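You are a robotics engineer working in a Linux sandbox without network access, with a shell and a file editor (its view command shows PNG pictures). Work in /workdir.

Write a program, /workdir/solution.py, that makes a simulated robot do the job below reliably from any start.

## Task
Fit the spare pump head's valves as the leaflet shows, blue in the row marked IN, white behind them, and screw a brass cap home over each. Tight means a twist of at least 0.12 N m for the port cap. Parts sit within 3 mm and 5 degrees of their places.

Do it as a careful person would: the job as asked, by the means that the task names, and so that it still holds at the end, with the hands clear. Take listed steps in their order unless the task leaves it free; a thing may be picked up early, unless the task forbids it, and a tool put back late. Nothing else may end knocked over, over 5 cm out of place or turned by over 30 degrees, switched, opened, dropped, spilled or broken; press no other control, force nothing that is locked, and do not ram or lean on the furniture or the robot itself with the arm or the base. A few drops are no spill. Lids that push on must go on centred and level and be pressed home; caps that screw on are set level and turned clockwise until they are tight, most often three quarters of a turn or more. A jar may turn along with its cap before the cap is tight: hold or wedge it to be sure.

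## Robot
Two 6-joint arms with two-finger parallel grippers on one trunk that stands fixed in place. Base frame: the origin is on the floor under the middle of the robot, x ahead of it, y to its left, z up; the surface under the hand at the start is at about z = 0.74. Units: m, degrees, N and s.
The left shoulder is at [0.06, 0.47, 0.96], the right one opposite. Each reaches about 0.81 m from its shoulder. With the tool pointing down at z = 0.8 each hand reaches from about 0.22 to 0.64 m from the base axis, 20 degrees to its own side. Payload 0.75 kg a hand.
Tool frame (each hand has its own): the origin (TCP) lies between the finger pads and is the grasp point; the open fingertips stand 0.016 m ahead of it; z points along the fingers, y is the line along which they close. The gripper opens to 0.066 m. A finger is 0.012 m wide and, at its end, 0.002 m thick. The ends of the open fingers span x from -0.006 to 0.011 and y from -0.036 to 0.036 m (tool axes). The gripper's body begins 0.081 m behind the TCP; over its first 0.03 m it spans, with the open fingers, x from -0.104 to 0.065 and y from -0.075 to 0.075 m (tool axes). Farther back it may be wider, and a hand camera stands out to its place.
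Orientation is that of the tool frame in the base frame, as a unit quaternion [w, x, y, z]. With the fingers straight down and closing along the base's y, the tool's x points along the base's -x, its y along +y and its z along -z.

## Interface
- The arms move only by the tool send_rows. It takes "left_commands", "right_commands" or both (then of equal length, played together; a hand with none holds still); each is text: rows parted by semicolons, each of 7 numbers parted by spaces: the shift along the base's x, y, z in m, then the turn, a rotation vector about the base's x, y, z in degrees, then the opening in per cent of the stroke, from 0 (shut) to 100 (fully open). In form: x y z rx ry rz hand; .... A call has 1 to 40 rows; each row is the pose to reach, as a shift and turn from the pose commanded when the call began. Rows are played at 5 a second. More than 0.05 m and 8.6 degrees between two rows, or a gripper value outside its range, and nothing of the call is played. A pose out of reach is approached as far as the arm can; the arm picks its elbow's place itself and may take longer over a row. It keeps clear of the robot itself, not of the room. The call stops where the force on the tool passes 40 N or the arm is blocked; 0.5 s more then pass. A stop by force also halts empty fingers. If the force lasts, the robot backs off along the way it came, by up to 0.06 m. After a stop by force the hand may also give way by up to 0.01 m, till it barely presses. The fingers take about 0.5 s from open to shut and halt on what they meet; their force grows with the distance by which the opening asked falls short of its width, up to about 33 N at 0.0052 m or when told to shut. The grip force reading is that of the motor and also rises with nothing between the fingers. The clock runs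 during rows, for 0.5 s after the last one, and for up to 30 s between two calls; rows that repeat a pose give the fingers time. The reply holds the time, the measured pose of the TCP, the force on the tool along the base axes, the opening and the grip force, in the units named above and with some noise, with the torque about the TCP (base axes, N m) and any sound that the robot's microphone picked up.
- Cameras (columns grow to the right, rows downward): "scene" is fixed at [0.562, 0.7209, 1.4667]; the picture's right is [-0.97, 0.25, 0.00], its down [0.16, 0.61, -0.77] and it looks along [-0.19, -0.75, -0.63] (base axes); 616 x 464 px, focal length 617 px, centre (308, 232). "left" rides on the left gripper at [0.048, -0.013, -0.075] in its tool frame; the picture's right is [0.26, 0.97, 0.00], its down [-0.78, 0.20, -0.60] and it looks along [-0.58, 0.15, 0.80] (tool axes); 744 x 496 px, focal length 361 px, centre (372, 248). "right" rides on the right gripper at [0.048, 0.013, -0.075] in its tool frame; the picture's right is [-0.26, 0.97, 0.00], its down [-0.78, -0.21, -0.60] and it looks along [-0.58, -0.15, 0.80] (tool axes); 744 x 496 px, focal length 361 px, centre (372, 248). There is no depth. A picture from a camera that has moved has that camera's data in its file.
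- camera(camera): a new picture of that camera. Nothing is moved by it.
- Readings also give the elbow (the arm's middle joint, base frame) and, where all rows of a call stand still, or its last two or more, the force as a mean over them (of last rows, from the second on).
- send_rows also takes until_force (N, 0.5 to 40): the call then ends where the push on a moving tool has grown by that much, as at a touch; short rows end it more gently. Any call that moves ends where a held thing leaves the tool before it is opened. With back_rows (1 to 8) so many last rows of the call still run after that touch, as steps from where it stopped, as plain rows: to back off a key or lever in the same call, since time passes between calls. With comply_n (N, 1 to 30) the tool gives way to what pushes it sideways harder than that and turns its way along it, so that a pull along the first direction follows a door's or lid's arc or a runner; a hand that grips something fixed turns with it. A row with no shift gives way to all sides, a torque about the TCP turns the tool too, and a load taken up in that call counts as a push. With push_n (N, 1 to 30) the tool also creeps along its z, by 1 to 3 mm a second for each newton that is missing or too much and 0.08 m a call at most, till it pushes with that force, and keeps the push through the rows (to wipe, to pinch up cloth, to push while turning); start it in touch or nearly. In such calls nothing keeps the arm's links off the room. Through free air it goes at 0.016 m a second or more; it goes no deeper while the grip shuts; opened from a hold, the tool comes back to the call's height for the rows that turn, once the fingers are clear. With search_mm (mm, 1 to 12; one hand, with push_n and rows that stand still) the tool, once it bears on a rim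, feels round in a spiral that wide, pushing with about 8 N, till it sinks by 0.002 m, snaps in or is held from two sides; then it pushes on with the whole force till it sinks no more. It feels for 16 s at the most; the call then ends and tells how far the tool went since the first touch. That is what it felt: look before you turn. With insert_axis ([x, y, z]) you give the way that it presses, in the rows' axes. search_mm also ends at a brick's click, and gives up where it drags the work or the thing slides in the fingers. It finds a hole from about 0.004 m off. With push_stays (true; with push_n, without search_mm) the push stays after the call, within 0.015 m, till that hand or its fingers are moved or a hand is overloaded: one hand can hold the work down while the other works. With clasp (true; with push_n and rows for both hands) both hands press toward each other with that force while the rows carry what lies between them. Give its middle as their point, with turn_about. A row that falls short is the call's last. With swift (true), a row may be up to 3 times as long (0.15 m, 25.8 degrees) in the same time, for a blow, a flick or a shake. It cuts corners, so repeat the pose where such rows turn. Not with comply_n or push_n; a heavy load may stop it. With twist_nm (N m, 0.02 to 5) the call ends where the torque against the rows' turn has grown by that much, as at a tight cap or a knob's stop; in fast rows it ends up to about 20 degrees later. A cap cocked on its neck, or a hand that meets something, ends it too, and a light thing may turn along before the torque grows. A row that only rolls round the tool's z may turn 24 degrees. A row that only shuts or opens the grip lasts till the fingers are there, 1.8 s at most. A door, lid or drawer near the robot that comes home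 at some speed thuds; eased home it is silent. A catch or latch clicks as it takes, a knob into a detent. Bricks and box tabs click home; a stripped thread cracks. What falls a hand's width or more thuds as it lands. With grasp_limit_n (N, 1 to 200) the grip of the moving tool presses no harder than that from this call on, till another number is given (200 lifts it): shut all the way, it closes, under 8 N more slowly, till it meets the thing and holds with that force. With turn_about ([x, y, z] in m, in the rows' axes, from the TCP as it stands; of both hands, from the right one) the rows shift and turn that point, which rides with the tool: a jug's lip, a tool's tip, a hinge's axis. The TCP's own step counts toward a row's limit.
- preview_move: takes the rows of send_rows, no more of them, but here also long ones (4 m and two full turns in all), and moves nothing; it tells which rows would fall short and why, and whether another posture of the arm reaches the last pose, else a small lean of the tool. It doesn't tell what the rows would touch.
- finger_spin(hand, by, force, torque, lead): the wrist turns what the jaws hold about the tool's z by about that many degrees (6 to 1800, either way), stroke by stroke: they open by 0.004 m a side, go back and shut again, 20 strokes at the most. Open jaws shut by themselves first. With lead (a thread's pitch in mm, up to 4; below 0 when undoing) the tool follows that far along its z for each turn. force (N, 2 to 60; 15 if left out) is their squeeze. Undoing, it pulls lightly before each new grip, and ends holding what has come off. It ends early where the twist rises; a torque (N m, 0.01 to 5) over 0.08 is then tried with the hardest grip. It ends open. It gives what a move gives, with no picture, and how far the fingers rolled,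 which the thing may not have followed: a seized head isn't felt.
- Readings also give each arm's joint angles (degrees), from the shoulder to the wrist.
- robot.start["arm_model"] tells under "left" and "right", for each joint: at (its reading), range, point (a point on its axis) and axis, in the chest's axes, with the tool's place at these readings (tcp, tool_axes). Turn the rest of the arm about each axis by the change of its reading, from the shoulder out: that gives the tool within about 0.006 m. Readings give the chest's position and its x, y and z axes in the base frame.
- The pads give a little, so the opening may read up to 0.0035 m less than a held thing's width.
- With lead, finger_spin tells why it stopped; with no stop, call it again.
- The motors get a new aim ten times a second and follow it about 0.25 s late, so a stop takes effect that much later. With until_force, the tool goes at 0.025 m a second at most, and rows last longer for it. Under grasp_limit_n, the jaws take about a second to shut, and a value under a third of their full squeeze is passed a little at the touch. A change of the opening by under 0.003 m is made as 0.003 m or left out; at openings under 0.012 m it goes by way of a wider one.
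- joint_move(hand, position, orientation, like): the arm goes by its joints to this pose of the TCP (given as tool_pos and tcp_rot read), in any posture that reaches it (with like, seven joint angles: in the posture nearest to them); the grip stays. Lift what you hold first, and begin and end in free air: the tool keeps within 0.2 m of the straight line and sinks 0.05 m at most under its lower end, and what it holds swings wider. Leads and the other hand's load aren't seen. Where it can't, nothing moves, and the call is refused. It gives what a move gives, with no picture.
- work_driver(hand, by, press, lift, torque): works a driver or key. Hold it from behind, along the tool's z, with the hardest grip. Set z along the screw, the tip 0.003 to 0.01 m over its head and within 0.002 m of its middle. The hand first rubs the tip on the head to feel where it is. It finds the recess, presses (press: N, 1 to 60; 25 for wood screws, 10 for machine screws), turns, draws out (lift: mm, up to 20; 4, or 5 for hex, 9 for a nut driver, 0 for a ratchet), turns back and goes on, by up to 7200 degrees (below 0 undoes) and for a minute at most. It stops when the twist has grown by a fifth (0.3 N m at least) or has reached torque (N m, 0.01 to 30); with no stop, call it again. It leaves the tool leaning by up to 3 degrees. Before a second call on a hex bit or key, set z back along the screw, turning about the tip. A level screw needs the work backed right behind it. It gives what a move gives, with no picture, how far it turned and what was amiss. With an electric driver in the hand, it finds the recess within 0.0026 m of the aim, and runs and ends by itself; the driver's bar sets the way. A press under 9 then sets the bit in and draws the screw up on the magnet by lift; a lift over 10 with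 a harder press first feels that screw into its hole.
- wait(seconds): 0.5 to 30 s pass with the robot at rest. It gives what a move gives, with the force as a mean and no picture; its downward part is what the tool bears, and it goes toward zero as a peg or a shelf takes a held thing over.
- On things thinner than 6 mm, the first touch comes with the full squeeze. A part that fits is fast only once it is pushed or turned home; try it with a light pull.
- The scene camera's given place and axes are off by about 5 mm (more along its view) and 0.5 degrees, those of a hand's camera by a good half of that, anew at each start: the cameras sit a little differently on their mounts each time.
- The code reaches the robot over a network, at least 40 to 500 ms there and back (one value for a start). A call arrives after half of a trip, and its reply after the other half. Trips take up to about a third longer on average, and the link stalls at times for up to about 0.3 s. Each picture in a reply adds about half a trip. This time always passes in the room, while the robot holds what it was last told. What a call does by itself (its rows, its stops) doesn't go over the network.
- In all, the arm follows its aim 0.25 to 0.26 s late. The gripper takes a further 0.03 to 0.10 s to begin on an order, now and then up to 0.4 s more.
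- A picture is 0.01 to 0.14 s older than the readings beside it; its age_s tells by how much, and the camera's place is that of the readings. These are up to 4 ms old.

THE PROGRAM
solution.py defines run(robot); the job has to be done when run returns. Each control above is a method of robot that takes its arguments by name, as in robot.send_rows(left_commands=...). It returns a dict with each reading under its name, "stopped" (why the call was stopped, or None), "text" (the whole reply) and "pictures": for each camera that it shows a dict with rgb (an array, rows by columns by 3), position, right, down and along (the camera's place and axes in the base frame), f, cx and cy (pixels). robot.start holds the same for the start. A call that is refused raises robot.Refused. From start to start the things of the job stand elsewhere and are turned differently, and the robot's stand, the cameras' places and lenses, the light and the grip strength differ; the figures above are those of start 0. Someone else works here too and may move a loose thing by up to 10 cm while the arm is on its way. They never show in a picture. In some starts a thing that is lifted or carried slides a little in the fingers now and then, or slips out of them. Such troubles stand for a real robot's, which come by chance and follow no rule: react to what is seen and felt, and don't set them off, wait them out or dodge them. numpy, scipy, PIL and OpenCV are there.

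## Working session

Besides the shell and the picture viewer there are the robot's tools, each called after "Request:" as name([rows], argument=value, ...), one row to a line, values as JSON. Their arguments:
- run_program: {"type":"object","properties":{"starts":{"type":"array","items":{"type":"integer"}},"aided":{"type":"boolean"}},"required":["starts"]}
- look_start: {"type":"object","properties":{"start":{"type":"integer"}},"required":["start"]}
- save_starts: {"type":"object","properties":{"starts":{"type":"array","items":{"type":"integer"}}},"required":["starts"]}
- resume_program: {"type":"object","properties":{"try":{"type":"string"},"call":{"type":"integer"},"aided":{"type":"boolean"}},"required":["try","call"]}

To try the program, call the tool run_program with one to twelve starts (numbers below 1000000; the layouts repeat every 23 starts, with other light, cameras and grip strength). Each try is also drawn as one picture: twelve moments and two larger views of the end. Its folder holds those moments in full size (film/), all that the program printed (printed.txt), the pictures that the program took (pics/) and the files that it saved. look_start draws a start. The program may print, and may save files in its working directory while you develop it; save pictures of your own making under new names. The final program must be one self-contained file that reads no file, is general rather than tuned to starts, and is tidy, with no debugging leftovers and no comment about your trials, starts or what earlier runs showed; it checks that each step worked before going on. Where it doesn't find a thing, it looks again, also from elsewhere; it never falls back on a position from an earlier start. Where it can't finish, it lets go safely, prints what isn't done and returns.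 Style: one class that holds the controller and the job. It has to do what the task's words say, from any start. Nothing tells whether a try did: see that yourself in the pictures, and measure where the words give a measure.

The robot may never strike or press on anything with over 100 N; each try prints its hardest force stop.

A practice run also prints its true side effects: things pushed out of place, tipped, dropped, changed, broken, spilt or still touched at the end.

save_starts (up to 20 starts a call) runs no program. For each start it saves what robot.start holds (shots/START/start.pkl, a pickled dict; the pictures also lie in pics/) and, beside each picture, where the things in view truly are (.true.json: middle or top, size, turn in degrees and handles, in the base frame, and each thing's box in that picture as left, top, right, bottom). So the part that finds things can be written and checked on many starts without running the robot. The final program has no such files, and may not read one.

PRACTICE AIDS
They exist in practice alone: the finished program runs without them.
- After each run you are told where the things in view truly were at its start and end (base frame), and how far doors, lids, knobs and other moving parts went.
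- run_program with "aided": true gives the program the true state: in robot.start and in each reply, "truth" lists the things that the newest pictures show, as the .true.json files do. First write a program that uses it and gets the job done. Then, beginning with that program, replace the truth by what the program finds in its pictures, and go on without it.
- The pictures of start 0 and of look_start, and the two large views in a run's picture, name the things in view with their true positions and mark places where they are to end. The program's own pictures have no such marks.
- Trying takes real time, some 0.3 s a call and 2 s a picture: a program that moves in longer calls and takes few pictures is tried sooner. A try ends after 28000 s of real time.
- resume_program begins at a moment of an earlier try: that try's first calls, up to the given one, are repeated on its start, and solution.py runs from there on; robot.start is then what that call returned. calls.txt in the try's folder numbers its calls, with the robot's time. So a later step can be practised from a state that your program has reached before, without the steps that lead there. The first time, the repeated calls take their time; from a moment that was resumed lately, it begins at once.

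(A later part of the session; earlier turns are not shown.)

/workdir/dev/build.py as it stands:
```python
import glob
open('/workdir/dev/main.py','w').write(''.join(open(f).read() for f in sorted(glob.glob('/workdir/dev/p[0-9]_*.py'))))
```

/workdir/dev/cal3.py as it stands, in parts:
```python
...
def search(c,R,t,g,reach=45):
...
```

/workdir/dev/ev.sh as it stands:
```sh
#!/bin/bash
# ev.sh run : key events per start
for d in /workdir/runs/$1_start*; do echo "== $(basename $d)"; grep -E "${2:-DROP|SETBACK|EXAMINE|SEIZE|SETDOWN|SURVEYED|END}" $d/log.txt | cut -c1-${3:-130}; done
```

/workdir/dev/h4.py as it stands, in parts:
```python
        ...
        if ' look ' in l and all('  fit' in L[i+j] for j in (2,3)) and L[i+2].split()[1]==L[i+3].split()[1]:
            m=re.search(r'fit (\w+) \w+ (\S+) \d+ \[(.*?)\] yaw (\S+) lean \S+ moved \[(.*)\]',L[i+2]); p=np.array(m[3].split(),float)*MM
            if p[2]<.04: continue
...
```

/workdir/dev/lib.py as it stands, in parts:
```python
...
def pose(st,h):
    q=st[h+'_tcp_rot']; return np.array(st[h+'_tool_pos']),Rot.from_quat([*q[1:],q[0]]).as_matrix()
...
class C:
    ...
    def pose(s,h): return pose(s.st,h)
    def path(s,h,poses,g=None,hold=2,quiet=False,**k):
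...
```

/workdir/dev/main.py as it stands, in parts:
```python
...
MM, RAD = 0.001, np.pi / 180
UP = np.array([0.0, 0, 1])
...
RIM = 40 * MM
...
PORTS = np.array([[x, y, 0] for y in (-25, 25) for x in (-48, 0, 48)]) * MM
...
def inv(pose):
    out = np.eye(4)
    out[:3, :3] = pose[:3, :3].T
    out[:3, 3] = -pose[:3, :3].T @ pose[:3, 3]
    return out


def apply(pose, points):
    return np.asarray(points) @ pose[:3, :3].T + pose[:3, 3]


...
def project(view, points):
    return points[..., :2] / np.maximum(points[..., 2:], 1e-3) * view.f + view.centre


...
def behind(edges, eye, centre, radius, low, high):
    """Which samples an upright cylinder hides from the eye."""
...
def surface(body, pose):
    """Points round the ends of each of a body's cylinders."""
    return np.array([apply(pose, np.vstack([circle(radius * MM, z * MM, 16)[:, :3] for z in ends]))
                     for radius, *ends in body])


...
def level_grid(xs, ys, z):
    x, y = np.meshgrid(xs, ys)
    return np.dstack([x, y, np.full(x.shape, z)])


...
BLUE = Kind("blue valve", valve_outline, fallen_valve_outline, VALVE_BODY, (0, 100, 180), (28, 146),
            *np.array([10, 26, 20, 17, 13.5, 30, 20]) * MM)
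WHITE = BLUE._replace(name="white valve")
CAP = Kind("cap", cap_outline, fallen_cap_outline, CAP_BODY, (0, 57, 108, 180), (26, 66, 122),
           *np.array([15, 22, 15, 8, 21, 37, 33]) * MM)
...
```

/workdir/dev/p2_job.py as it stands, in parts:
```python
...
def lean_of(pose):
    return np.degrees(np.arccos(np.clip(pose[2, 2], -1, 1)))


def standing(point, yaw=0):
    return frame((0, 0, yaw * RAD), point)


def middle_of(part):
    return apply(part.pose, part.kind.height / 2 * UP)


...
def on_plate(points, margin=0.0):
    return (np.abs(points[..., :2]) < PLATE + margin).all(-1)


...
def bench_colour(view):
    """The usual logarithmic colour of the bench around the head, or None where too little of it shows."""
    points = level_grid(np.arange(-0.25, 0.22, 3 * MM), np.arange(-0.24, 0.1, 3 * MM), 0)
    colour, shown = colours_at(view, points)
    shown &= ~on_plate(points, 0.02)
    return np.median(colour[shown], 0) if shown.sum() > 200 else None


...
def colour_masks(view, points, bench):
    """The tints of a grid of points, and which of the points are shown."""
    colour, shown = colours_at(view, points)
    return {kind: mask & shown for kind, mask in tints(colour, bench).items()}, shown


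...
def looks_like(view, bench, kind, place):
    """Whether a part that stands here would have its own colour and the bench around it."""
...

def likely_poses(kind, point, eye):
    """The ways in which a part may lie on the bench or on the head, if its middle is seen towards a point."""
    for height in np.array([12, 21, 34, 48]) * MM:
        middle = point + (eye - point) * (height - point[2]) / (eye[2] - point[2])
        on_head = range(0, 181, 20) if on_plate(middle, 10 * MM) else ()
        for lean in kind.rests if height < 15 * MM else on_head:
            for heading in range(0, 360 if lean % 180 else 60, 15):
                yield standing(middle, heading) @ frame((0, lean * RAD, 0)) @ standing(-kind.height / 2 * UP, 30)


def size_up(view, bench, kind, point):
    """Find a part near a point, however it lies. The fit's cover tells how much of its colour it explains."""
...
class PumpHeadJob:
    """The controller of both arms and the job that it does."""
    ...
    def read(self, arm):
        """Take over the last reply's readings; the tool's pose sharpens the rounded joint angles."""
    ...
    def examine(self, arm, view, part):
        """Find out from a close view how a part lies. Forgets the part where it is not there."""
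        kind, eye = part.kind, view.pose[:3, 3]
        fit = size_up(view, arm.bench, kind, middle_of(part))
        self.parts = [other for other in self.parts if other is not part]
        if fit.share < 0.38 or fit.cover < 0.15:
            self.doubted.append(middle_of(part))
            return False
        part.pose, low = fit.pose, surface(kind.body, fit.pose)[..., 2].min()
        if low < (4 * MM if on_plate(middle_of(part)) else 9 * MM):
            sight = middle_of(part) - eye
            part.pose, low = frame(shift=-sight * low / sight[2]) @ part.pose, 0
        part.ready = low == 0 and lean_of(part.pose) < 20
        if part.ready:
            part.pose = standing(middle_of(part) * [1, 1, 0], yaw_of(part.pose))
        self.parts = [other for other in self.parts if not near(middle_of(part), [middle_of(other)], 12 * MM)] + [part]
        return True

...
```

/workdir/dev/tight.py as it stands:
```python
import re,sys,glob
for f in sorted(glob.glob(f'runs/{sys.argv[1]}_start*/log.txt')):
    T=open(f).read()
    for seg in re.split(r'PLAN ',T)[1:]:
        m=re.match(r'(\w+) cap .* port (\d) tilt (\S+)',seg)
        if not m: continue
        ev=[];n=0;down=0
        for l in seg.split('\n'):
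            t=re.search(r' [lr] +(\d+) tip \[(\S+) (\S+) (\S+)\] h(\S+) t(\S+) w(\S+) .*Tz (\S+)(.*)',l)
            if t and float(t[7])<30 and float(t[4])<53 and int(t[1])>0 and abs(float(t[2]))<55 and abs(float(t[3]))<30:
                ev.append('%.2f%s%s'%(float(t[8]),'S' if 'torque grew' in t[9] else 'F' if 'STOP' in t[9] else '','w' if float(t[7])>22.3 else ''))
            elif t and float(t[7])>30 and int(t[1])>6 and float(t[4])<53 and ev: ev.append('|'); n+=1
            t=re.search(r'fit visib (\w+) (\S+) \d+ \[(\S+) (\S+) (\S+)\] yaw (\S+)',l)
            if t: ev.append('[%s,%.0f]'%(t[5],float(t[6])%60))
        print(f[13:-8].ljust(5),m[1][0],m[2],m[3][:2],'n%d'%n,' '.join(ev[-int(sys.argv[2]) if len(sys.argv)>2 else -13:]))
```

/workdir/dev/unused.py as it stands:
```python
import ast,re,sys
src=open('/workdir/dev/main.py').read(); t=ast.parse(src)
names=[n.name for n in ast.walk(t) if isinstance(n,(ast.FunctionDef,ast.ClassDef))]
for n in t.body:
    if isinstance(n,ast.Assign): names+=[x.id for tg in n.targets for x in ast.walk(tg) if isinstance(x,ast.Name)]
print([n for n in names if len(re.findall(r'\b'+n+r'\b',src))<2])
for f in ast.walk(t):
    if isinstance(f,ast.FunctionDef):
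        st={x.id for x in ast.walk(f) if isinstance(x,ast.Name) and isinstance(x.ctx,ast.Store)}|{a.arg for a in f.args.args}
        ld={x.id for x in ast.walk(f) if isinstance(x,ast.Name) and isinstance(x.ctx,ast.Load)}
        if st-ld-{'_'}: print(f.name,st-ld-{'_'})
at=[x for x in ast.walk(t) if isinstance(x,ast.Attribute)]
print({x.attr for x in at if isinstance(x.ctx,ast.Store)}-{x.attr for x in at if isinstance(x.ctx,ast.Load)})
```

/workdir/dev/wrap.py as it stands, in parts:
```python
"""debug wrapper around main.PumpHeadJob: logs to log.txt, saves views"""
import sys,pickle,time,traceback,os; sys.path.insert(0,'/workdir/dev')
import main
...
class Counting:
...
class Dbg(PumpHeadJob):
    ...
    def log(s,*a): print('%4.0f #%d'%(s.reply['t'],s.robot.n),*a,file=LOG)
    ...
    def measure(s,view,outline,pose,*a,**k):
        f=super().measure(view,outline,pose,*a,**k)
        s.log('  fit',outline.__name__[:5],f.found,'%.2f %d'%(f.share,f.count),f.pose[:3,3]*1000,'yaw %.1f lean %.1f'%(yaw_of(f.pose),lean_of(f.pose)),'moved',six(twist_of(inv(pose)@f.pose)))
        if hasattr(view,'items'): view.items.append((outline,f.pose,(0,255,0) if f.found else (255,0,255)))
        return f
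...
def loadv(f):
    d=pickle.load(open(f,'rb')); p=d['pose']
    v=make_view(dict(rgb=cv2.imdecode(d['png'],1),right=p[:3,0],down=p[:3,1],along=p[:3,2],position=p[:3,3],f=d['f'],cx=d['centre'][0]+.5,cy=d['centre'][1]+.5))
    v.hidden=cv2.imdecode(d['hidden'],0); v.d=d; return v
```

```bash
cd /workdir && cat > dev/e2.py <<'EOF'
"""offline: would looks_like hold in the first close view of each fetch?"""
import sys,glob,re; sys.path.insert(0,'/workdir/dev')
from wrap import *
K={k.name:k for k in (BLUE,WHITE,CAP)}; n=bad=0; stats=[]
def parts(view,bench,kind,place):
    steps=np.arange(-0.06,0.06,1.5*MM); points=level_grid(place[0]+steps,place[1]+steps,0)
    masks,shown=colour_masks(view,points,bench)
    core,body,halo=(behind(points.reshape(-1,3),view.pose[:3,3],place,kind.radius+g,0,kind.height+g).reshape(shown.shape) for g in (-3*MM,2*MM,7*MM))
    return masks[kind][core].mean(),masks[None][halo&~body].mean(),masks[CAP][body].mean(),masks[BLUE][body].mean()
for d in sorted(glob.glob('runs/026_start*')+glob.glob('runs/027_start*')):
    L=open(d+'/log.txt').read().split('\n'); bench=bench_colour(loadv(d+'/v003.pkl'))
    for i,l in enumerate(L):
        if ' PLAN ' in l and ' left ' in l:
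            kind=next(k for nme,k in K.items() if nme in l)
            j=next((j for j in range(i,len(L)) if 'look' in L[j]),None)
            if j is None: continue
            f=next((x for x in L[j:j+4] if ' fit ' in x),None)
            if not f or 'True' not in f: continue
            place=np.array(re.search(r'\[(.*?)\]',f).group(1).split(),float)*MM*[1,1,0]
            v=loadv(d+'/v%03d.pkl'%int(L[j].split()[-1])); p=parts(v,bench,kind,place); n+=1; stats.append((list(K).index(kind.name),*p))
            if not looks_like(v,bench,kind,place): bad+=1; print(d,L[j].split()[-1],kind.name,np.round(p,2).tolist())
print(n,bad); S=np.array(stats)
for k in range(3): print(k,S[S[:,0]==k,1:].min(0).round(2).tolist(),S[S[:,0]==k,1:].max(0).round(2).tolist())
d='runs/027_start57'; bench=bench_colour(loadv(d+'/v003.pkl'))
for m in (61,74,87):
    v=loadv(d+'/v%03d.pkl'%m); f=size_up(v,bench,BLUE,np.array([-.173,-.117,.014])); c=apply(f.pose,13*MM*UP)*[1,1,0]
    g=PumpHeadJob.measure(v,valve_outline,standing(c),[.5,.5,8,6,6,1],30)
    print(m,round(f.share,2),'upright share',round(g.share,2),np.round(parts(v,bench,WHITE,c),2).tolist())
EOF
python3 dev/e2.py; rm -f log.txt
```

```text
runs/027_start61 173 cap [0.87, 0.41, 0.53, 0.0]
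233 1
0 [0.75, 0.63, 0.0, 0.4] [0.94, 1.0, 0.0, 0.49]
1 [0.64, 0.69, 0.0, 0.0] [0.95, 1.0, 0.0, 0.0]
2 [0.87, 0.41, 0.51, 0.0] [1.0, 1.0, 0.63, 0.0]
61 0.75 upright share 0.42 [0.78, 0.65, 0.0, 0.07]
74 0.67 upright share 0.38 [0.8, 0.69, 0.0, 0.07]
87 0.73 upright share 0.42 [0.8, 0.66, 0.0, 0.07]
```

```bash
cd /workdir && python3 - <<'EOF'
p='dev/p2_job.py'; s=open(p).read()
old='''        kind, eye = part.kind, view.pose[:3, 3]
        fit = size_up(view, arm.bench, kind, middle_of(part))
        self.parts = [other for other in self.parts if other is not part]
        if fit.share < 0.38 or fit.cover < 0.15:
'''
new='''        kind, eye = part.kind, view.pose[:3, 3]
        hide_fitted(view, kind, [port for port, fitted in self.filled.items() if fitted is kind])
        fit = size_up(view, arm.bench, kind, middle_of(part))
        self.parts = [other for other in self.parts if other is not part]
        foot_up = kind is not CAP and lean_of(fit.pose) > 150 and fit.share > 0.58
        if fit.share < 0.43 or fit.cover < 0.15 and not foot_up:
'''
assert old in s; s=s.replace(old,new)
old='''def likely_poses(kind, point, eye):'''
new='''def hide_fitted(view, kind, ports):
    """Mark the parts of a kind that sit in these ports as hidden, so that none is taken for a loose one."""
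    body = [(kind.radius / MM + 1.5, RIM / MM - 3, (kind.seat + kind.height) / MM + 1)]
    for port in ports:
        points = surface(body, inv(view.pose) @ standing(PORTS[port]))[0]
        if points[:, 2].min() > 0.02:
            cv2.fillConvexPoly(view.hidden, cv2.convexHull(np.round(project(view, points)).astype(np.int32)), 1)


def likely_poses(kind, point, eye):'''
s=s.replace(old,new); open(p,'w').write(s)
EOF
python3 dev/build.py && cat > dev/e3.py <<'EOF'
import sys,glob,re; sys.path.insert(0,'/workdir/dev')
from wrap import *
K={k.name:k for k in (BLUE,WHITE,CAP)}
for d in sorted(glob.glob('runs/027_start*')):
    L=open(d+'/log.txt').read().split('\n'); bench=bench_colour(loadv(d+'/v003.pkl')); last=None
    for l in L:
        if '  look ' in l: last=int(l.split()[-1])
        if 'EXAMINE' in l:
            kind=next(k for nme,k in K.items() if nme in l); p=np.array(re.search(r'\[(.*?)\]',l).group(1).split(),float)*MM
            if not on_plate(p,.03): continue
            v=loadv(d+'/v%03d.pkl'%last); hide_fitted(v,kind,[q for q,nme in v.d['filled'].items() if nme==kind.name])
            f=size_up(v,bench,kind,p); print(d[-2:],last,l[l.index('EXAMINE')+8:][:62],'-> %.2f %.2f'%(f.share,f.cover),apply(f.pose,kind.height/2*UP)*1000,'%.0f'%lean_of(f.pose))
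EOF
python3 dev/e3.py; rm -f log.txt
```

```text
54 117 cap False 0.28 0.03 [-52.5 72.5 14.0] lean 71 low -6.7 False -> 0.28 -0.11 [-60.1 55.7 12.1] 112
55 15 blue valve True 0.60 0.50 [-63.3 -95.4 9.5] lean 97 low -1.9 F -> 0.60 0.67 [-63.5 -94.9 7.8] 97
55 16 blue valve True 0.60 0.70 [-63.3 -95.3 9.5] lean 97 low -2.4 F -> 0.60 0.71 [-63.6 -94.7 7.1] 97
55 61 white valve True 0.72 0.84 [109.5 80.8 9.6] lean 101 low 1.5 F -> 0.72 0.86 [109.6 79.9 11.5] 101
55 62 white valve True 0.67 0.80 [109.4 80.7 9.6] lean 101 low 3.4 F -> 0.66 0.78 [109.5 79.0 13.0] 101
55 99 cap False 0.21 0.41 [-55.5 71.0 14.0] lean 16 low 9.9 False -> 0.30 -0.12 [-58.8 49.8 26.8] 114
56 118 white valve False 0.19 1.41 [0.0 71.0 14.0] lean 57 low 22.3 F -> 0.19 1.53 [-2.7 34.9 37.3] 57
56 119 white valve False 0.20 1.38 [-52.5 71.0 14.0] lean 52 low 22.3 -> 0.18 1.57 [-53.8 34.7 36.6] 62
56 120 white valve True 0.42 1.54 [46.5 33.4 37.1] lean 31 low 21.1 F -> 0.30 0.88 [36.0 22.9 41.1] 29
56 121 white valve False 0.25 1.26 [46.5 33.4 37.1] lean 55 low 31.3  -> 0.32 1.00 [36.7 18.6 44.0] 42
56 126 white valve False 0.27 1.93 [49.5 69.5 14.0] lean 47 low 22.8  -> 0.47 0.21 [42.7 45.1 22.9] 100
56 161 white valve False 0.22 0.94 [0.0 72.5 14.0] lean 55 low 6.8 Fa -> 0.22 1.27 [-7.0 46.9 22.0] 55
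56 162 white valve False 0.36 1.57 [52.5 71.0 14.0] lean 31 low 22.2  -> 0.11 0.66 [59.1 34.2 39.9] 155
56 163 white valve False 0.17 1.70 [-52.5 72.5 14.0] lean 152 low 26. -> 0.12 0.26 [-34.0 42.6 40.9] 176
56 173 white valve False 0.20 1.58 [-4.5 69.5 14.0] lean 48 low 21.8  -> 0.20 1.61 [-6.5 33.1 37.5] 48
56 174 white valve False 0.25 2.17 [49.5 69.5 14.0] lean 57 low 22.9  -> 0.36 0.40 [44.2 33.2 37.5] 56
56 193 white valve False 0.17 1.77 [-55.5 75.5 14.0] lean 123 low 24. -> 0.34 0.16 [-64.9 68.0 -1.8] 101
57 16 blue valve True 0.62 0.42 [-114.5 22.9 9.3] lean 98 low 1.6 Fa -> 0.63 0.66 [-114.4 22.8 9.5] 99
57 29 blue valve True 0.63 0.67 [-114.3 22.9 9.3] lean 99 low -0.4 F -> 0.62 0.69 [-114.3 23.1 8.8] 99
58 16 blue valve True 0.64 1.46 [-41.3 13.0 51.1] lean 1 low 38.1 Fa -> 0.65 1.05 [-41.2 12.9 51.5] 1
58 17 blue valve True 0.65 1.06 [-41.4 13.2 50.9] lean 2 low 37.8 Fa -> 0.65 1.05 [-41.4 13.2 50.9] 2
58 100 cap True 0.64 0.80 [-30.2 -83.0 14.7] lean 57 low -1.3 False -> 0.65 1.03 [-30.4 -82.6 13.3] 57
58 101 cap True 0.67 1.02 [-30.1 -82.8 14.7] lean 57 low -2.4 False -> 0.67 1.02 [-30.4 -82.2 12.4] 57
59 56 blue valve True 0.61 0.73 [50.1 -82.6 9.4] lean 100 low 5.5 Fa -> 0.61 0.98 [50.5 -84.2 14.3] 100
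59 57 blue valve True 0.65 0.98 [49.9 -82.4 9.7] lean 102 low 2.3 Fa -> 0.65 0.94 [50.0 -83.0 12.0] 102
59 105 white valve False 0.20 -0.09 [-55.5 75.5 14.0] lean 133 low -4 -> 0.29 0.74 [-64.0 59.1 6.7] 42
59 106 white valve False 0.32 0.57 [-4.5 75.5 14.0] lean 40 low -9.9  -> 0.32 1.15 [-13.8 60.3 6.1] 40
59 107 white valve True 0.40 1.33 [45.0 46.0 21.0] lean 25 low 5.3 Fa -> 0.32 0.36 [32.6 32.0 34.1] 51
59 108 white valve True 0.47 0.95 [47.4 34.0 34.8] lean 47 low 19.0 F -> 0.34 0.45 [36.7 19.5 50.4] 54
59 178 cap True 0.73 0.98 [125.2 -80.6 11.0] lean 2 low -1.5 True -> 0.73 0.99 [124.8 -80.6 9.2] 2
61 16 blue valve True 0.56 0.27 [-21.0 7.8 42.9] lean 113 low 31.4 F -> 0.57 0.22 [-20.9 7.1 43.9] 114
61 17 blue valve True 0.62 0.18 [-20.7 7.0 43.7] lean 116 low 31.9 F -> 0.62 0.19 [-20.7 7.0 43.7] 116
61 49 blue valve True 0.63 0.53 [-85.7 -43.4 19.0] lean 102 low 9.4  -> 0.64 0.65 [-85.6 -43.7 19.7] 102
61 50 blue valve True 0.64 0.62 [-85.5 -43.8 19.8] lean 102 low 10.0 -> 0.64 0.62 [-85.5 -43.8 19.8] 102
61 111 white valve False 0.25 2.03 [-51.0 69.5 14.0] lean 53 low 23.7 -> 0.36 0.33 [-48.0 57.2 9.2] 56
61 112 white valve False 0.24 1.34 [0.0 69.5 14.0] lean 52 low 22.2 F -> 0.24 1.54 [-3.3 32.1 37.6] 52
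61 113 white valve False 0.24 1.22 [54.0 69.5 14.0] lean 50 low 24.1  -> 0.24 1.44 [46.7 31.0 39.7] 50
61 155 cap True 0.51 1.25 [-26.6 11.4 50.1] lean 37 low 35.5 False -> 0.55 0.69 [-26.4 13.2 47.7] 97
61 156 cap True 0.49 0.96 [-26.5 12.7 48.0] lean 35 low 33.5 False -> 0.50 0.72 [-26.2 14.0 46.9] 100
```

```bash
cd /workdir && for k in valve cap; do echo $k; cat runs/02[1-7]_start*/log.txt 2>/dev/null | grep EXAMINE | grep "$k" | sed -E 's/.*(True|False) ([0-9.]+) (-?[0-9.]+) \[(.*)\] lean ([0-9]+).*/\2 \3 \5/' | sort -n | awk '$1>=0.36 && $1<0.6{printf "%s/%s/%s  ",$1,$2,$3} $1>=0.6{n++} END{print "\n>=0.6:",n}'; done; grep -E "EXAMINE.*valve True 0.(4|5[0-4])" runs/02[1-7]_start*/log.txt | cut -c1-150
```

```text
valve
0.36/1.11/98  0.36/1.57/31  0.37/0.95/101  0.40/1.33/25  0.41/0.25/92  0.42/1.54/31  0.45/-0.24/91  0.45/0.77/102  0.46/0.72/98  0.47/0.95/47  0.52/0.91/96  0.53/0.81/101  0.53/0.96/99  0.53/0.98/102  0.54/0.89/106  0.54/0.95/94  0.55/0.91/98  0.55/0.92/100  0.56/0.27/113  0.56/0.50/97  0.56/0.61/99  0.56/1.00/101  0.56/1.03/0  0.57/0.59/97  0.57/0.70/103  0.57/1.15/1  0.58/0.71/100  0.58/0.85/100  0.58/1.04/2  0.59/0.62/100  0.59/0.73/96  0.59/0.83/101  0.59/0.94/99  
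>=0.6: 50
cap
0.49/0.96/35  0.51/0.67/48  0.51/0.82/106  0.51/1.04/56  0.51/1.25/37  0.52/0.81/105  0.53/0.89/105  0.54/0.91/103  0.55/0.83/106  0.55/0.85/109  0.55/0.94/110  0.56/0.55/108  0.56/0.76/106  0.56/0.79/111  0.56/0.85/111  0.56/0.97/110  0.57/0.54/108  0.57/0.72/108  0.57/0.91/105  0.57/0.92/103  0.58/0.91/107  0.59/0.82/111  0.59/0.97/111  
>=0.6: 53
runs/021_start4/log.txt:  66 #41 EXAMINE blue valve True 0.45 0.77 [-182.8 -47.1 9.7] lean 102 low 4.5 False
runs/027_start56/log.txt: 162 #92 EXAMINE blue valve True 0.53 0.81 [-237.1 -226.3 9.5] lean 101 low 2.3 False
runs/027_start56/log.txt: 221 #118 EXAMINE blue valve True 0.52 0.91 [-235.1 -224.9 9.5] lean 96 low 1.8 False
runs/027_start56/log.txt: 335 #194 EXAMINE blue valve True 0.53 0.96 [-136.2 -105.5 9.3] lean 99 low 2.5 False
runs/027_start56/log.txt: 560 #316 EXAMINE white valve True 0.42 1.54 [46.5 33.4 37.1] lean 31 low 21.1 False
runs/027_start59/log.txt:  98 #47 EXAMINE blue valve True 0.54 0.89 [-236.4 50.4 10.3] lean 106 low 0.6 False
runs/027_start59/log.txt: 160 #77 EXAMINE blue valve True 0.54 0.95 [-8.8 -162.4 9.7] lean 94 low -1.0 False
runs/027_start59/log.txt: 464 #242 EXAMINE white valve True 0.41 0.25 [223.6 -115.5 19.0] lean 92 low 9.2 False
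runs/027_start59/log.txt: 574 #288 EXAMINE white valve True 0.40 1.33 [45.0 46.0 21.0] lean 25 low 5.3 False
runs/027_start59/log.txt: 580 #290 EXAMINE white valve True 0.47 0.95 [47.4 34.0 34.8] lean 47 low 19.0 False
runs/027_start61/log.txt: 270 #167 EXAMINE blue valve True 0.53 0.98 [102.0 -141.3 9.7] lean 102 low 4.6 False
runs/027_start61/log.txt: 295 #183 EXAMINE blue valve True 0.46 0.72 [-205.5 -210.8 9.3] lean 98 low 0.5 False
```

```bash
cd /workdir && python3 - <<'EOF'
p='dev/p2_job.py'; s=open(p).read()
old='''        if fit.share < 0.43 or fit.cover < 0.15 and not foot_up:
'''
new='''        if fit.share < (0.48 if on_plate(fit.pose[:3, 3]) else 0.43) or fit.cover < 0.15 and not foot_up:
'''
assert old in s; s=s.replace(old,new); open(p,'w').write(s)
EOF
python3 dev/build.py && python3 dev/unused.py; awk 'length>120' dev/main.py | wc -l
cat solution.py
```

```text
['__init__']
set()
0
import sys; sys.path.insert(0,'/workdir/dev')
from wrap import *
import main
main.print=lambda *a:None
def run(robot):
    Dropper(Counting(robot)).run()
```

```bash
cd /workdir && cat > solution.py <<'EOF'
import sys; sys.path.insert(0,'/workdir/dev')
from wrap import *
def run(robot):
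    Dbg(Counting(robot)).run()
EOF
df -h /workdir | tail -1; du -sh runs
```

```text
/dev/vda        252G  8.7G   73G  11% /
7.1G	runs
```

Request:
run_program(starts=[62,63,64,65,66,67,68,69])

```text
start 62: the program ran to its end; ended at 1156 s after 526 calls; force stops 0; side effects: none; picture: runs/028_start62/film.png
truly, at the start (base frame, m): inlet valve middle [0.576, 0.236, 0.753], turned -119.0 degrees; inlet valve middle [0.609, 0.168, 0.753], turned -108.0 degrees; inlet valve middle [0.671, 0.247, 0.753], turned 31.0 degrees; outlet valve middle [0.352, 0.003, 0.753], turned -151.0 degrees; outlet valve middle [0.408, -0.031, 0.753], turned -128.0 degrees; outlet valve middle [0.462, -0.078, 0.753], turned -96.0 degrees; port cap middle [0.446, 0.272, 0.751], turned -120.0 degrees; port cap middle [0.525, 0.259, 0.751], turned -136.0 degrees; port cap middle [0.363, 0.185, 0.751], turned -162.0 degrees; port cap middle [0.413, 0.225, 0.751], turned 51.0 degrees; port cap middle [0.34, 0.117, 0.751], turned 150.0 degrees; port cap middle [0.312, 0.051, 0.751], turned -32.0 degrees; brown mailer right inner wall middle [0.63, 0.411, 0.741], turned to -0.0 degrees (shut 90.0, open 0.0); nozzle kit box middle [0.612, 0.301, 0.75], turned -42.0 degrees; brown mailer right wall top middle [0.654, 0.435, 0.741], turned to -0.0 degrees (shut 90.0, open 0.0); brown mailer right front ear middle [0.63, 0.526, 0.741], turned to -0.0 degrees (shut 90.0, open 0.0)
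truly, at the end (base frame, m): port cap middle [0.52, 0.145, 0.784], turned -74.0 degrees; port cap middle [0.555, 0.11, 0.784], turned -137.0 degrees; port cap middle [0.487, 0.042, 0.784], turned -169.0 degrees; port cap middle [0.486, 0.111, 0.784], turned 134.0 degrees; port cap middle [0.452, 0.077, 0.784], turned -99.0 degrees; port cap middle [0.521, 0.076, 0.784], turned 10.0 degrees; tap lever middle [0.465, -0.418, 1.02], turned to -0.0 degrees (shut 0.0, open 90.0)
truly, parts that move: brown mailer right inner wall turns from 90 (shut) to 0 (open) degrees: -0 at the start, -0 to -0 on the way, -0 at the end; brown mailer right wall top turns from 90 (shut) to 0 (open) degrees: -0 at the start, -0 to -0 on the way, -0 at the end; brown mailer right front ear turns from 90 (shut) to 0 (open) degrees: -0 at the start, -0 to -0 on the way, -0 at the end; brown mailer right back ear turns from 90 (shut) to 0 (open) degrees: 0 at the start, 0 to 0 on the way, 0 at the end; brown mailer right lid wing turns from 90 (shut) to 0 (open) degrees: 0 at the start, 0 to 0 on the way, 0 at the end; brown mailer right outer wall turns from 90 (shut) to 0 (open) degrees: -0 at the start, -0 to -0 on the way, -0 at the end; tap lever turns from 0 (shut) to 90 (open) degrees: -0 at the start, -0 to -0 on the way, -0 at the end
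All six valves are fitted and all six caps are tight.

start 63: the program ran to its end; ended at 1086 s after 533 calls; force stops 0; side effects: none; picture: runs/028_start63/film.png
truly, at the start (base frame, m): inlet valve middle [0.594, 0.168, 0.753], turned -129.0 degrees; inlet valve middle [0.622, 0.136, 0.753], turned -108.0 degrees; inlet valve middle [0.691, 0.115, 0.753], turned -84.0 degrees; outlet valve middle [0.316, -0.034, 0.753], turned -102.0 degrees; outlet valve middle [0.388, -0.059, 0.753], turned -106.0 degrees; outlet valve middle [0.474, -0.146, 0.753], turned -76.0 degrees; port cap middle [0.54, 0.198, 0.751], turned -99.0 degrees; port cap middle [0.374, 0.154, 0.751], turned -148.0 degrees; port cap middle [0.436, 0.124, 0.751], turned -128.0 degrees; port cap middle [0.396, 0.084, 0.751], turned -129.0 degrees; port cap middle [0.342, 0.052, 0.751], turned -110.0 degrees; port cap middle [0.247, 0.084, 0.751], turned 101.0 degrees; nozzle kit box middle [0.612, 0.23, 0.75], turned -42.0 degrees; leaflet middle [0.705, -0.12, 0.873], turned -140.0 degrees; brown mailer right inner wall middle [0.63, 0.34, 0.741], turned to -0.0 degrees (shut 90.0, open 0.0); brown mailer right wall top middle [0.654, 0.364, 0.741], turned to -0.0 degrees (shut 90.0, open 0.0)
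truly, at the end (base frame, m): port cap middle [0.487, -0.029, 0.784], turned -149.0 degrees; port cap middle [0.52, 0.074, 0.784], turned -74.0 degrees; port cap middle [0.486, 0.04, 0.784], turned -55.0 degrees; port cap middle [0.555, 0.039, 0.784], turned -131.0 degrees; port cap middle [0.521, 0.005, 0.784], turned -7.0 degrees; port cap middle [0.452, 0.006, 0.784], turned -145.0 degrees; tap lever middle [0.465, -0.489, 1.02], turned to -0.0 degrees (shut 0.0, open 90.0)
truly, parts that move: brown mailer right inner wall turns from 90 (shut) to 0 (open) degrees: -0 at the start, -0 to -0 on the way, -0 at the end; brown mailer right wall top turns from 90 (shut) to 0 (open) degrees: -0 at the start, -0 to -0 on the way, -0 at the end; tap lever turns from 0 (shut) to 90 (open) degrees: -0 at the start, -0 to -0 on the way, -0 at the end; brown mailer right back ear turns from 90 (shut) to 0 (open) degrees: 0 at the start, 0 to 0 on the way, 0 at the end; brown mailer right lid wing turns from 90 (shut) to 0 (open) degrees: 0 at the start, 0 to 0 on the way, 0 at the end; brown mailer right outer wall turns from 90 (shut) to 0 (open) degrees: -0 at the start, -0 to -0 on the way, -0 at the end
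All six valves are fitted and all six caps are tight.

start 64: the program ran to its end; ended at 1165 s after 548 calls; force stops 0; side effects: none; picture: runs/028_start64/film.png
truly, at the start (base frame, m): inlet valve middle [0.512, -0.115, 0.753], turned -177.0 degrees; inlet valve middle [0.623, -0.206, 0.753], turned -176.0 degrees; inlet valve middle [0.647, -0.25, 0.753], turned 45.0 degrees; outlet valve middle [0.349, -0.132, 0.753], turned 143.0 degrees; outlet valve middle [0.37, -0.341, 0.753], turned 166.0 degrees; outlet valve middle [0.303, -0.301, 0.753], turned -94.0 degrees; port cap middle [0.532, -0.037, 0.751], turned 175.0 degrees; port cap middle [0.636, -0.11, 0.751], turned -24.0 degrees; port cap middle [0.466, -0.07, 0.751], turned 170.0 degrees; port cap middle [0.462, -0.127, 0.751], turned 173.0 degrees; port cap middle [0.401, -0.071, 0.751], turned -164.0 degrees; port cap middle [0.304, -0.101, 0.751], turned -89.0 degrees; leaflet middle [0.491, -0.476, 0.873], turned -178.0 degrees; nozzle kit box middle [0.695, -0.17, 0.75], turned -87.0 degrees
truly, at the end (base frame, m): inlet valve middle [0.52, -0.215, 0.773], turned 54.0 degrees; outlet valve middle [0.424, -0.265, 0.773], turned 119.0 degrees; port cap middle [0.52, -0.215, 0.784], turned 161.0 degrees; port cap middle [0.424, -0.215, 0.784], turned -68.0 degrees; port cap middle [0.472, -0.265, 0.784], turned 177.0 degrees; port cap middle [0.472, -0.215, 0.784], turned 98.0 degrees; port cap middle [0.52, -0.265, 0.784], turned 175.0 degrees; port cap middle [0.424, -0.265, 0.784], turned -66.0 degrees; leaflet middle [0.491, -0.476, 0.873], turned -178.0 degrees
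truly, parts that move: brown mailer right inner wall turns from 90 (shut) to 0 (open) degrees: -0 at the start, -0 to -0 on the way, -0 at the end; brown mailer right wall top turns from 90 (shut) to 0 (open) degrees: -0 at the start, -0 to -0 on the way, -0 at the end; brown mailer right back ear turns from 90 (shut) to 0 (open) degrees: 0 at the start, 0 to 0 on the way, 0 at the end; brown mailer right outer wall turns from 90 (shut) to 0 (open) degrees: -0 at the start, -0 to -0 on the way, -0 at the end; brown mailer right lid wing turns from 90 (shut) to 0 (open) degrees: 0 at the start, 0 to 0 on the way, 0 at the end
Setback: the right arm was stopped: stopped in row 8 (right hand): the held thing left the tool; the commanded pose is now the measured one.
All six valves are fitted and all six caps are tight.

start 65: the program ran to its end; ended at 1130 s after 533 calls; force stops 0; side effects: none; picture: runs/028_start65/film.png
truly, at the start (base frame, m): inlet valve middle [0.531, 0.206, 0.753], turned -109.0 degrees; inlet valve middle [0.6, 0.24, 0.753], turned -130.0 degrees; inlet valve middle [0.625, -0.004, 0.753], turned -79.0 degrees; outlet valve middle [0.401, 0.007, 0.753], turned -149.0 degrees; outlet valve middle [0.437, -0.051, 0.753], turned -144.0 degrees; outlet valve middle [0.591, -0.049, 0.753], turned -87.0 degrees; port cap middle [0.514, 0.278, 0.751], turned -134.0 degrees; port cap middle [0.461, 0.213, 0.751], turned -128.0 degrees; port cap middle [0.485, 0.15, 0.751], turned -137.0 degrees; port cap middle [0.412, 0.129, 0.751], turned -139.0 degrees; port cap middle [0.37, 0.088, 0.751], turned -129.0 degrees; port cap middle [0.335, 0.158, 0.751], turned -157.0 degrees; nozzle kit box middle [0.647, 0.265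, 0.75], turned -42.0 degrees; brown mailer right inner wall middle [0.666, 0.376, 0.741], turned to -0.0 degrees (shut 90.0, open 0.0); brown mailer right wall top middle [0.69, 0.4, 0.741], turned to -0.0 degrees (shut 90.0, open 0.0); brown mailer right front ear middle [0.665, 0.491, 0.741], turned to -0.0 degrees (shut 90.0, open 0.0)
truly, at the end (base frame, m): port cap middle [0.487, 0.042, 0.784], turned -145.0 degrees; port cap middle [0.521, 0.076, 0.784], turned -50.0 degrees; port cap middle [0.556, 0.04, 0.784], turned -61.0 degrees; port cap middle [0.555, 0.11, 0.784], turned -136.0 degrees; port cap middle [0.59, 0.074, 0.784], turned -125.0 degrees; port cap middle [0.523, 0.006, 0.784], turned -64.0 degrees; tap lever middle [0.5, -0.454, 1.02], turned to -0.0 degrees (shut 0.0, open 90.0)
truly, parts that move: brown mailer right inner wall turns from 90 (shut) to 0 (open) degrees: -0 at the start, -0 to -0 on the way, -0 at the end; brown mailer right wall top turns from 90 (shut) to 0 (open) degrees: -0 at the start, -0 to -0 on the way, -0 at the end; brown mailer right front ear turns from 90 (shut) to 0 (open) degrees: -0 at the start, -0 to -0 on the way, -0 at the end; tap lever turns from 0 (shut) to 90 (open) degrees: -0 at the start, -0 to -0 on the way, -0 at the end; brown mailer right lid wing turns from 90 (shut) to 0 (open) degrees: 0 at the start, 0 to 0 on the way, 0 at the end; brown mailer right outer wall turns from 90 (shut) to 0 (open) degrees: -0 at the start, -0 to -0 on the way, -0 at the end
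All six valves are fitted and all six caps are tight.

start 66: the program ran to its end; ended at 1091 s after 526 calls; force stops 0; side effects: none; picture: runs/028_start66/film.png
truly, at the start (base frame, m): inlet valve middle [0.603, 0.217, 0.753], turned -100.0 degrees; inlet valve middle [0.652, 0.173, 0.753], turned -92.0 degrees; inlet valve middle [0.664, 0.12, 0.753], turned -83.0 degrees; outlet valve middle [0.406, -0.01, 0.753], turned -78.0 degrees; outlet valve middle [0.442, -0.053, 0.753], turned -107.0 degrees; outlet valve middle [0.481, -0.1, 0.753], turned -103.0 degrees; port cap middle [0.438, 0.27, 0.751], turned -174.0 degrees; port cap middle [0.54, 0.236, 0.751], turned -173.0 degrees; port cap middle [0.513, 0.185, 0.751], turned 125.0 degrees; port cap middle [0.429, 0.133, 0.751], turned -35.0 degrees; port cap middle [0.377, 0.105, 0.751], turned 123.0 degrees; port cap middle [0.354, 0.019, 0.751], turned -174.0 degrees; nozzle kit box middle [0.647, 0.265, 0.75], turned -42.0 degrees; leaflet middle [0.7, -0.076, 0.873], turned -132.0 degrees; brown mailer right inner wall middle [0.666, 0.376, 0.741], turned to -0.0 degrees (shut 90.0, open 0.0); brown mailer right wall top middle [0.69, 0.4, 0.741], turned to -0.0 degrees (shut 90.0, open 0.0)
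truly, at the end (base frame, m): port cap middle [0.487, 0.042, 0.784], turned 154.0 degrees; port cap middle [0.555, 0.11, 0.784], turned -137.0 degrees; port cap middle [0.59, 0.074, 0.784], turned 111.0 degrees; port cap middle [0.521, 0.076, 0.784], turned 67.0 degrees; port cap middle [0.556, 0.04, 0.784], turned 117.0 degrees; port cap middle [0.523, 0.006, 0.784], turned -60.0 degrees; tap lever middle [0.5, -0.454, 1.02], turned to -0.0 degrees (shut 0.0, open 90.0)
truly, parts that move: brown mailer right inner wall turns from 90 (shut) to 0 (open) degrees: -0 at the start, -0 to -0 on the way, -0 at the end; brown mailer right wall top turns from 90 (shut) to 0 (open) degrees: -0 at the start, -0 to -0 on the way, -0 at the end; tap lever turns from 0 (shut) to 90 (open) degrees: -0 at the start, -0 to -0 on the way, -0 at the end; brown mailer right back ear turns from 90 (shut) to 0 (open) degrees: 0 at the start, 0 to 0 on the way, 0 at the end; brown mailer right lid wing turns from 90 (shut) to 0 (open) degrees: 0 at the start, 0 to 0 on the way, 0 at the end; brown mailer right outer wall turns from 90 (shut) to 0 (open) degrees: -0 at the start, -0 to -0 on the way, -0 at the end
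All six valves are fitted and all six caps are tight.

start 67: the program ran to its end; ended at 1275 s after 656 calls; force stops 0; side effects: none; picture: runs/028_start67/film.png
truly, at the start (base frame, m): inlet valve middle [0.626, 0.214, 0.753], turned -129.0 degrees; inlet valve middle [0.668, 0.128, 0.753], turned -34.0 degrees; inlet valve middle [0.703, 0.151, 0.753], turned -125.0 degrees; outlet valve middle [0.382, -0.011, 0.753], turned -146.0 degrees; outlet valve middle [0.435, -0.055, 0.753], turned -91.0 degrees; outlet valve middle [0.485, -0.079, 0.753], turned -67.0 degrees; port cap middle [0.453, 0.283, 0.751], turned 74.0 degrees; port cap middle [0.582, 0.237, 0.751], turned -137.0 degrees; port cap middle [0.47, 0.201, 0.751], turned -106.0 degrees; port cap middle [0.408, 0.153, 0.751], turned -50.0 degrees; port cap middle [0.438, 0.108, 0.751], turned -46.0 degrees; port cap middle [0.325, 0.173, 0.751], turned -145.0 degrees; leaflet middle [0.741, -0.074, 0.873], turned -131.0 degrees; tap lever middle [0.5, -0.453, 1.02], turned to -0.0 degrees (shut 0.0, open 90.0)
truly, at the end (base frame, m): port cap middle [0.521, 0.076, 0.784], turned 69.0 degrees; port cap middle [0.555, 0.11, 0.784], turned -137.0 degrees; port cap middle [0.556, 0.041, 0.784], turned -121.0 degrees; port cap middle [0.59, 0.074, 0.784], turned -7.0 degrees; port cap middle [0.523, 0.007, 0.784], turned -59.0 degrees; port cap middle [0.487, 0.042, 0.784], turned -171.0 degrees; tap lever middle [0.5, -0.453, 1.02], turned to -0.0 degrees (shut 0.0, open 90.0)
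truly, parts that move: tap lever turns from 0 (shut) to 90 (open) degrees: -0 at the start, -0 to -0 on the way, -0 at the end; brown mailer right inner wall turns from 90 (shut) to 0 (open) degrees: -0 at the start, -0 to -0 on the way, -0 at the end; brown mailer right wall top turns from 90 (shut) to 0 (open) degrees: -0 at the start, -0 to -0 on the way, -0 at the end; brown mailer right back ear turns from 90 (shut) to 0 (open) degrees: 0 at the start, 0 to 0 on the way, 0 at the end; brown mailer right lid wing turns from 90 (shut) to 0 (open) degrees: 0 at the start, 0 to 0 on the way, 0 at the end; brown mailer right outer wall turns from 90 (shut) to 0 (open) degrees: -0 at the start, -0 to -0 on the way, -0 at the end; brown mailer right front ear turns from 90 (shut) to 0 (open) degrees: -0 at the start, -0 to -0 on the way, -0 at the end
Setback: a blue valve does not go into its pocket.
Setback: the left arm was stopped: stopped in row 9 (left hand): the held thing left the tool; the commanded pose is now the measured one.
All six valves are fitted and all six caps are tight.

start 68: the program ran to its end; ended at 1187 s after 569 calls; force stops 0; side effects: none; picture: runs/028_start68/film.png
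truly, at the start (base frame, m): inlet valve middle [0.56, 0.219, 0.753], turned -81.0 degrees; inlet valve middle [0.618, 0.19, 0.753], turned -112.0 degrees; inlet valve middle [0.682, 0.181, 0.753], turned -116.0 degrees; outlet valve middle [0.356, 0.036, 0.753], turned -125.0 degrees; outlet valve middle [0.512, -0.042, 0.753], turned -130.0 degrees; outlet valve middle [0.388, -0.02, 0.753], turned -98.0 degrees; port cap middle [0.45, 0.291, 0.751], turned -164.0 degrees; port cap middle [0.484, 0.225, 0.751], turned -126.0 degrees; port cap middle [0.353, 0.175, 0.751], turned -114.0 degrees; port cap middle [0.433, 0.171, 0.751], turned 40.0 degrees; port cap middle [0.371, 0.113, 0.751], turned 165.0 degrees; port cap middle [0.315, 0.08, 0.751], turned -156.0 degrees; nozzle kit box middle [0.612, 0.301, 0.75], turned -42.0 degrees; brown mailer right inner wall middle [0.63, 0.411, 0.741], turned to -0.0 degrees (shut 90.0, open 0.0); leaflet middle [0.727, -0.053, 0.873], turned -136.0 degrees; brown mailer right wall top middle [0.654, 0.435, 0.741], turned to -0.0 degrees (shut 90.0, open 0.0)
truly, at the end (base frame, m): port cap middle [0.52, 0.145, 0.784], turned 164.0 degrees; port cap middle [0.555, 0.11, 0.784], turned -77.0 degrees; port cap middle [0.452, 0.077, 0.784], turned -102.0 degrees; port cap middle [0.521, 0.076, 0.784], turned 129.0 degrees; port cap middle [0.486, 0.111, 0.784], turned -105.0 degrees; port cap middle [0.487, 0.042, 0.784], turned -50.0 degrees; tap lever middle [0.465, -0.418, 1.02], turned to -0.0 degrees (shut 0.0, open 90.0)
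truly, parts that move: brown mailer right inner wall turns from 90 (shut) to 0 (open) degrees: -0 at the start, -0 to -0 on the way, -0 at the end; brown mailer right wall top turns from 90 (shut) to 0 (open) degrees: -0 at the start, -0 to -0 on the way, -0 at the end; tap lever turns from 0 (shut) to 90 (open) degrees: -0 at the start, -0 to -0 on the way, -0 at the end; brown mailer right lid wing turns from 90 (shut) to 0 (open) degrees: 0 at the start, 0 to 0 on the way, 0 at the end; brown mailer right back ear turns from 90 (shut) to 0 (open) degrees: 0 at the start, 0 to 0 on the way, 0 at the end; brown mailer right outer wall turns from 90 (shut) to 0 (open) degrees: -0 at the start, -0 to -0 on the way, -0 at the end
Setback: the left arm was stopped: stopped in row 5 (left hand): the held thing left the tool; the commanded pose is now the measured one.
Setback: a cap does not stand where it did.
All six valves are fitted and all six caps are tight.

start 69: the program ran to its end; ended at 1039 s after 552 calls; force stops 0; side effects: none; picture: runs/028_start69/film.png
truly, at the start (base frame, m): inlet valve middle [0.575, 0.165, 0.753], turned -171.0 degrees; inlet valve middle [0.614, 0.112, 0.753], turned -98.0 degrees; inlet valve middle [0.661, 0.085, 0.753], turned 91.0 degrees; outlet valve middle [0.428, -0.146, 0.753], turned -130.0 degrees; outlet valve middle [0.375, -0.048, 0.753], turned -83.0 degrees; outlet valve middle [0.413, -0.076, 0.753], turned -173.0 degrees; port cap middle [0.391, 0.196, 0.751], turned -135.0 degrees; port cap middle [0.478, 0.17, 0.751], turned 39.0 degrees; port cap middle [0.375, 0.127, 0.751], turned -136.0 degrees; port cap middle [0.436, 0.114, 0.751], turned 21.0 degrees; port cap middle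 [0.376, 0.028, 0.751], turned -169.0 degrees; port cap middle [0.306, 0.043, 0.751], turned -155.0 degrees; leaflet middle [0.693, -0.083, 0.873], turned -131.0 degrees; tap lever middle [0.465, -0.489, 1.02], turned to -0.0 degrees (shut 0.0, open 90.0); nozzle kit box middle [0.612, 0.23, 0.75], turned -42.0 degrees
truly, at the end (base frame, m): port cap middle [0.452, 0.007, 0.784], turned -85.0 degrees; port cap middle [0.521, 0.005, 0.784], turned 114.0 degrees; port cap middle [0.52, 0.074, 0.784], turned -134.0 degrees; port cap middle [0.555, 0.039, 0.784], turned 108.0 degrees; port cap middle [0.486, 0.04, 0.784], turned -145.0 degrees; port cap middle [0.487, -0.029, 0.784], turned -164.0 degrees; tap lever middle [0.465, -0.489, 1.02], turned to -0.0 degrees (shut 0.0, open 90.0)
truly, parts that move: tap lever turns from 0 (shut) to 90 (open) degrees: -0 at the start, -0 to -0 on the way, -0 at the end; brown mailer right inner wall turns from 90 (shut) to 0 (open) degrees: -0 at the start, -0 to -0 on the way, -0 at the end; brown mailer right wall top turns from 90 (shut) to 0 (open) degrees: -0 at the start, -0 to -0 on the way, -0 at the end; brown mailer right lid wing turns from 90 (shut) to 0 (open) degrees: 0 at the start, 0 to 0 on the way, 0 at the end; brown mailer right back ear turns from 90 (shut) to 0 (open) degrees: 0 at the start, 0 to 0 on the way, 0 at the end
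All six valves are fitted and all six caps are tight.
```

```bash
cd /workdir; dev/ev.sh 028 "SETBACK|EXAMINE|SEIZE|SETDOWN|END" 140; python3 dev/tight.py 028 | tail -12
```

```text
== 028_start62
1156 #526 END 6
== 028_start63
1086 #533 END 6
== 028_start64
 780 #383 SETBACK  stopped in row 8 (right hand): the held thing left the tool @ transfer>set_cap>raise_over>travel>follow
 810 #395 EXAMINE cap True 0.65 0.78 [4.6 -61.5 20.6] lean 57 low 6.0 False
 818 #397 EXAMINE cap True 0.68 1.01 [4.7 -61.5 20.7] lean 57 low 6.2 False
 818 #397 SEIZE right cap h65 t-24 strain 0.0 cost 0.4
 845 #409 SETDOWN [-34.3 -161.6 12.2] lean 6
 847 #411 EXAMINE cap True 0.76 0.98 [-34.6 -160.6 11.0] lean 3 low -1.5 True
1165 #548 END 6
== 028_start65
1130 #533 END 6
== 028_start66
1090 #526 END 6
== 028_start67
  72 #52 SETBACK a blue valve does not go into its pocket @ transfer>fit_valve
  82 #58 SETDOWN [-167.1 -175.9 10.7] lean 3
 110 #75 EXAMINE cap False 0.18 1.00 [-286.5 -172.0 14.0] lean 6 low 7.6 False
 113 #77 EXAMINE cap False 0.22 1.01 [-366.0 -53.5 14.0] lean 52 low 6.7 False
 116 #79 EXAMINE cap False 0.27 1.02 [-366.0 29.0 14.0] lean 56 low 4.4 False
 119 #81 EXAMINE cap False 0.25 1.01 [-375.0 8.0 14.0] lean 63 low 9.8 False
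 122 #83 EXAMINE cap False 0.20 0.99 [-367.5 -224.5 14.0] lean 55 low 7.9 False
 157 #99 EXAMINE cap False 0.20 0.96 [-279.0 -104.5 14.0] lean 58 low 2.1 False
 167 #103 EXAMINE blue valve True 0.72 1.11 [-165.7 -175.5 13.0] lean 1 low -0.6 True
 307 #215 SETBACK : stopped in row 9 (left hand): the held thing left the tool @ transfer>set_cap>raise_over>travel>follow
 330 #227 EXAMINE cap False 0.15 1.04 [-279.0 -128.5 14.0] lean 59 low 0.1 False
1275 #656 END 6
== 028_start68
 797 #400 SETBACK : stopped in row 5 (left hand): the held thing left the tool @ transfer>set_cap>raise_over>travel>follow
 822 #412 EXAMINE cap True 0.61 0.81 [27.4 -108.5 13.9] lean 110 low -1.6 False
 822 #412 SETBACK a cap does not stand where it did @ transfer>fetch
 841 #422 EXAMINE cap True 0.59 0.82 [26.6 -108.2 13.7] lean 106 low -2.8 False
 841 #422 SEIZE left cap h-70 t54 strain 0.0 cost 1.3
 864 #434 SETDOWN [-201.7 -182.2 11.7] lean 15
 868 #436 EXAMINE cap True 0.74 0.95 [-202.3 -179.4 11.0] lean 3 low -2.2 True
1187 #569 END 6
== 028_start69
1038 #552 END 6
t68   l 5 21 n17 0.06 0.06 -0.03 | [33.0,24] 0.07 0.14 0.22 | 0.09S [32.8,26] 0.03S [32.8,26]
t68   l 0 18 n16 0.00 0.04 0.06 | [32.9,58] -0.01 0.12 0.29 | 0.08S [32.7,59] 0.04S [32.8,58]
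t68   l 1 15 n0 
t68   l 1 15 n0 
t68   l 1 15 n17 0.05 0.03 0.05 | [33.3,28] 0.05 0.08 0.19 | 0.06S [32.8,29] 0.05S [33.0,30]
t68   l 2 18 n17 0.08 0.02 0.01 | [33.4,34] 0.06 0.10 0.20 | 0.12S [32.8,33] -0.03S [32.9,33]
t69   l 3 30 n17 0.07 0.00 0.02 | [32.9,4] 0.07 0.10 0.25 | -0.04S [32.8,3] 0.09S [32.8,3]
t69   l 4 30 n18 0.10 0.07 0.03 | [33.2,10] 0.10 0.09 0.26 | 0.06S [32.9,9] 0.07S [32.9,9]
t69   r 5 18 n16 0.03 0.04 0.05 | [33.1,31] 0.03 0.14 0.27 | 0.09S [32.9,31] -0.01S [33.0,31]
t69   l 0 15 n17 0.01 0.05 0.05 | [32.9,59] -0.02 0.11 0.23 | 0.08S [32.5,1] -0.01S [32.5,1]
t69   l 1 18 n17 -0.01 0.04 0.05 | [33.1,50] 0.00 0.10 0.29 | 0.14S [33.1,50] 0.00S [32.9,50]
t69   l 2 15 n15 0.04 0.03 0.07 | [32.8,50] 0.09 0.08 0.24 | 0.10S [32.7,50] 0.05S [32.5,51]
```

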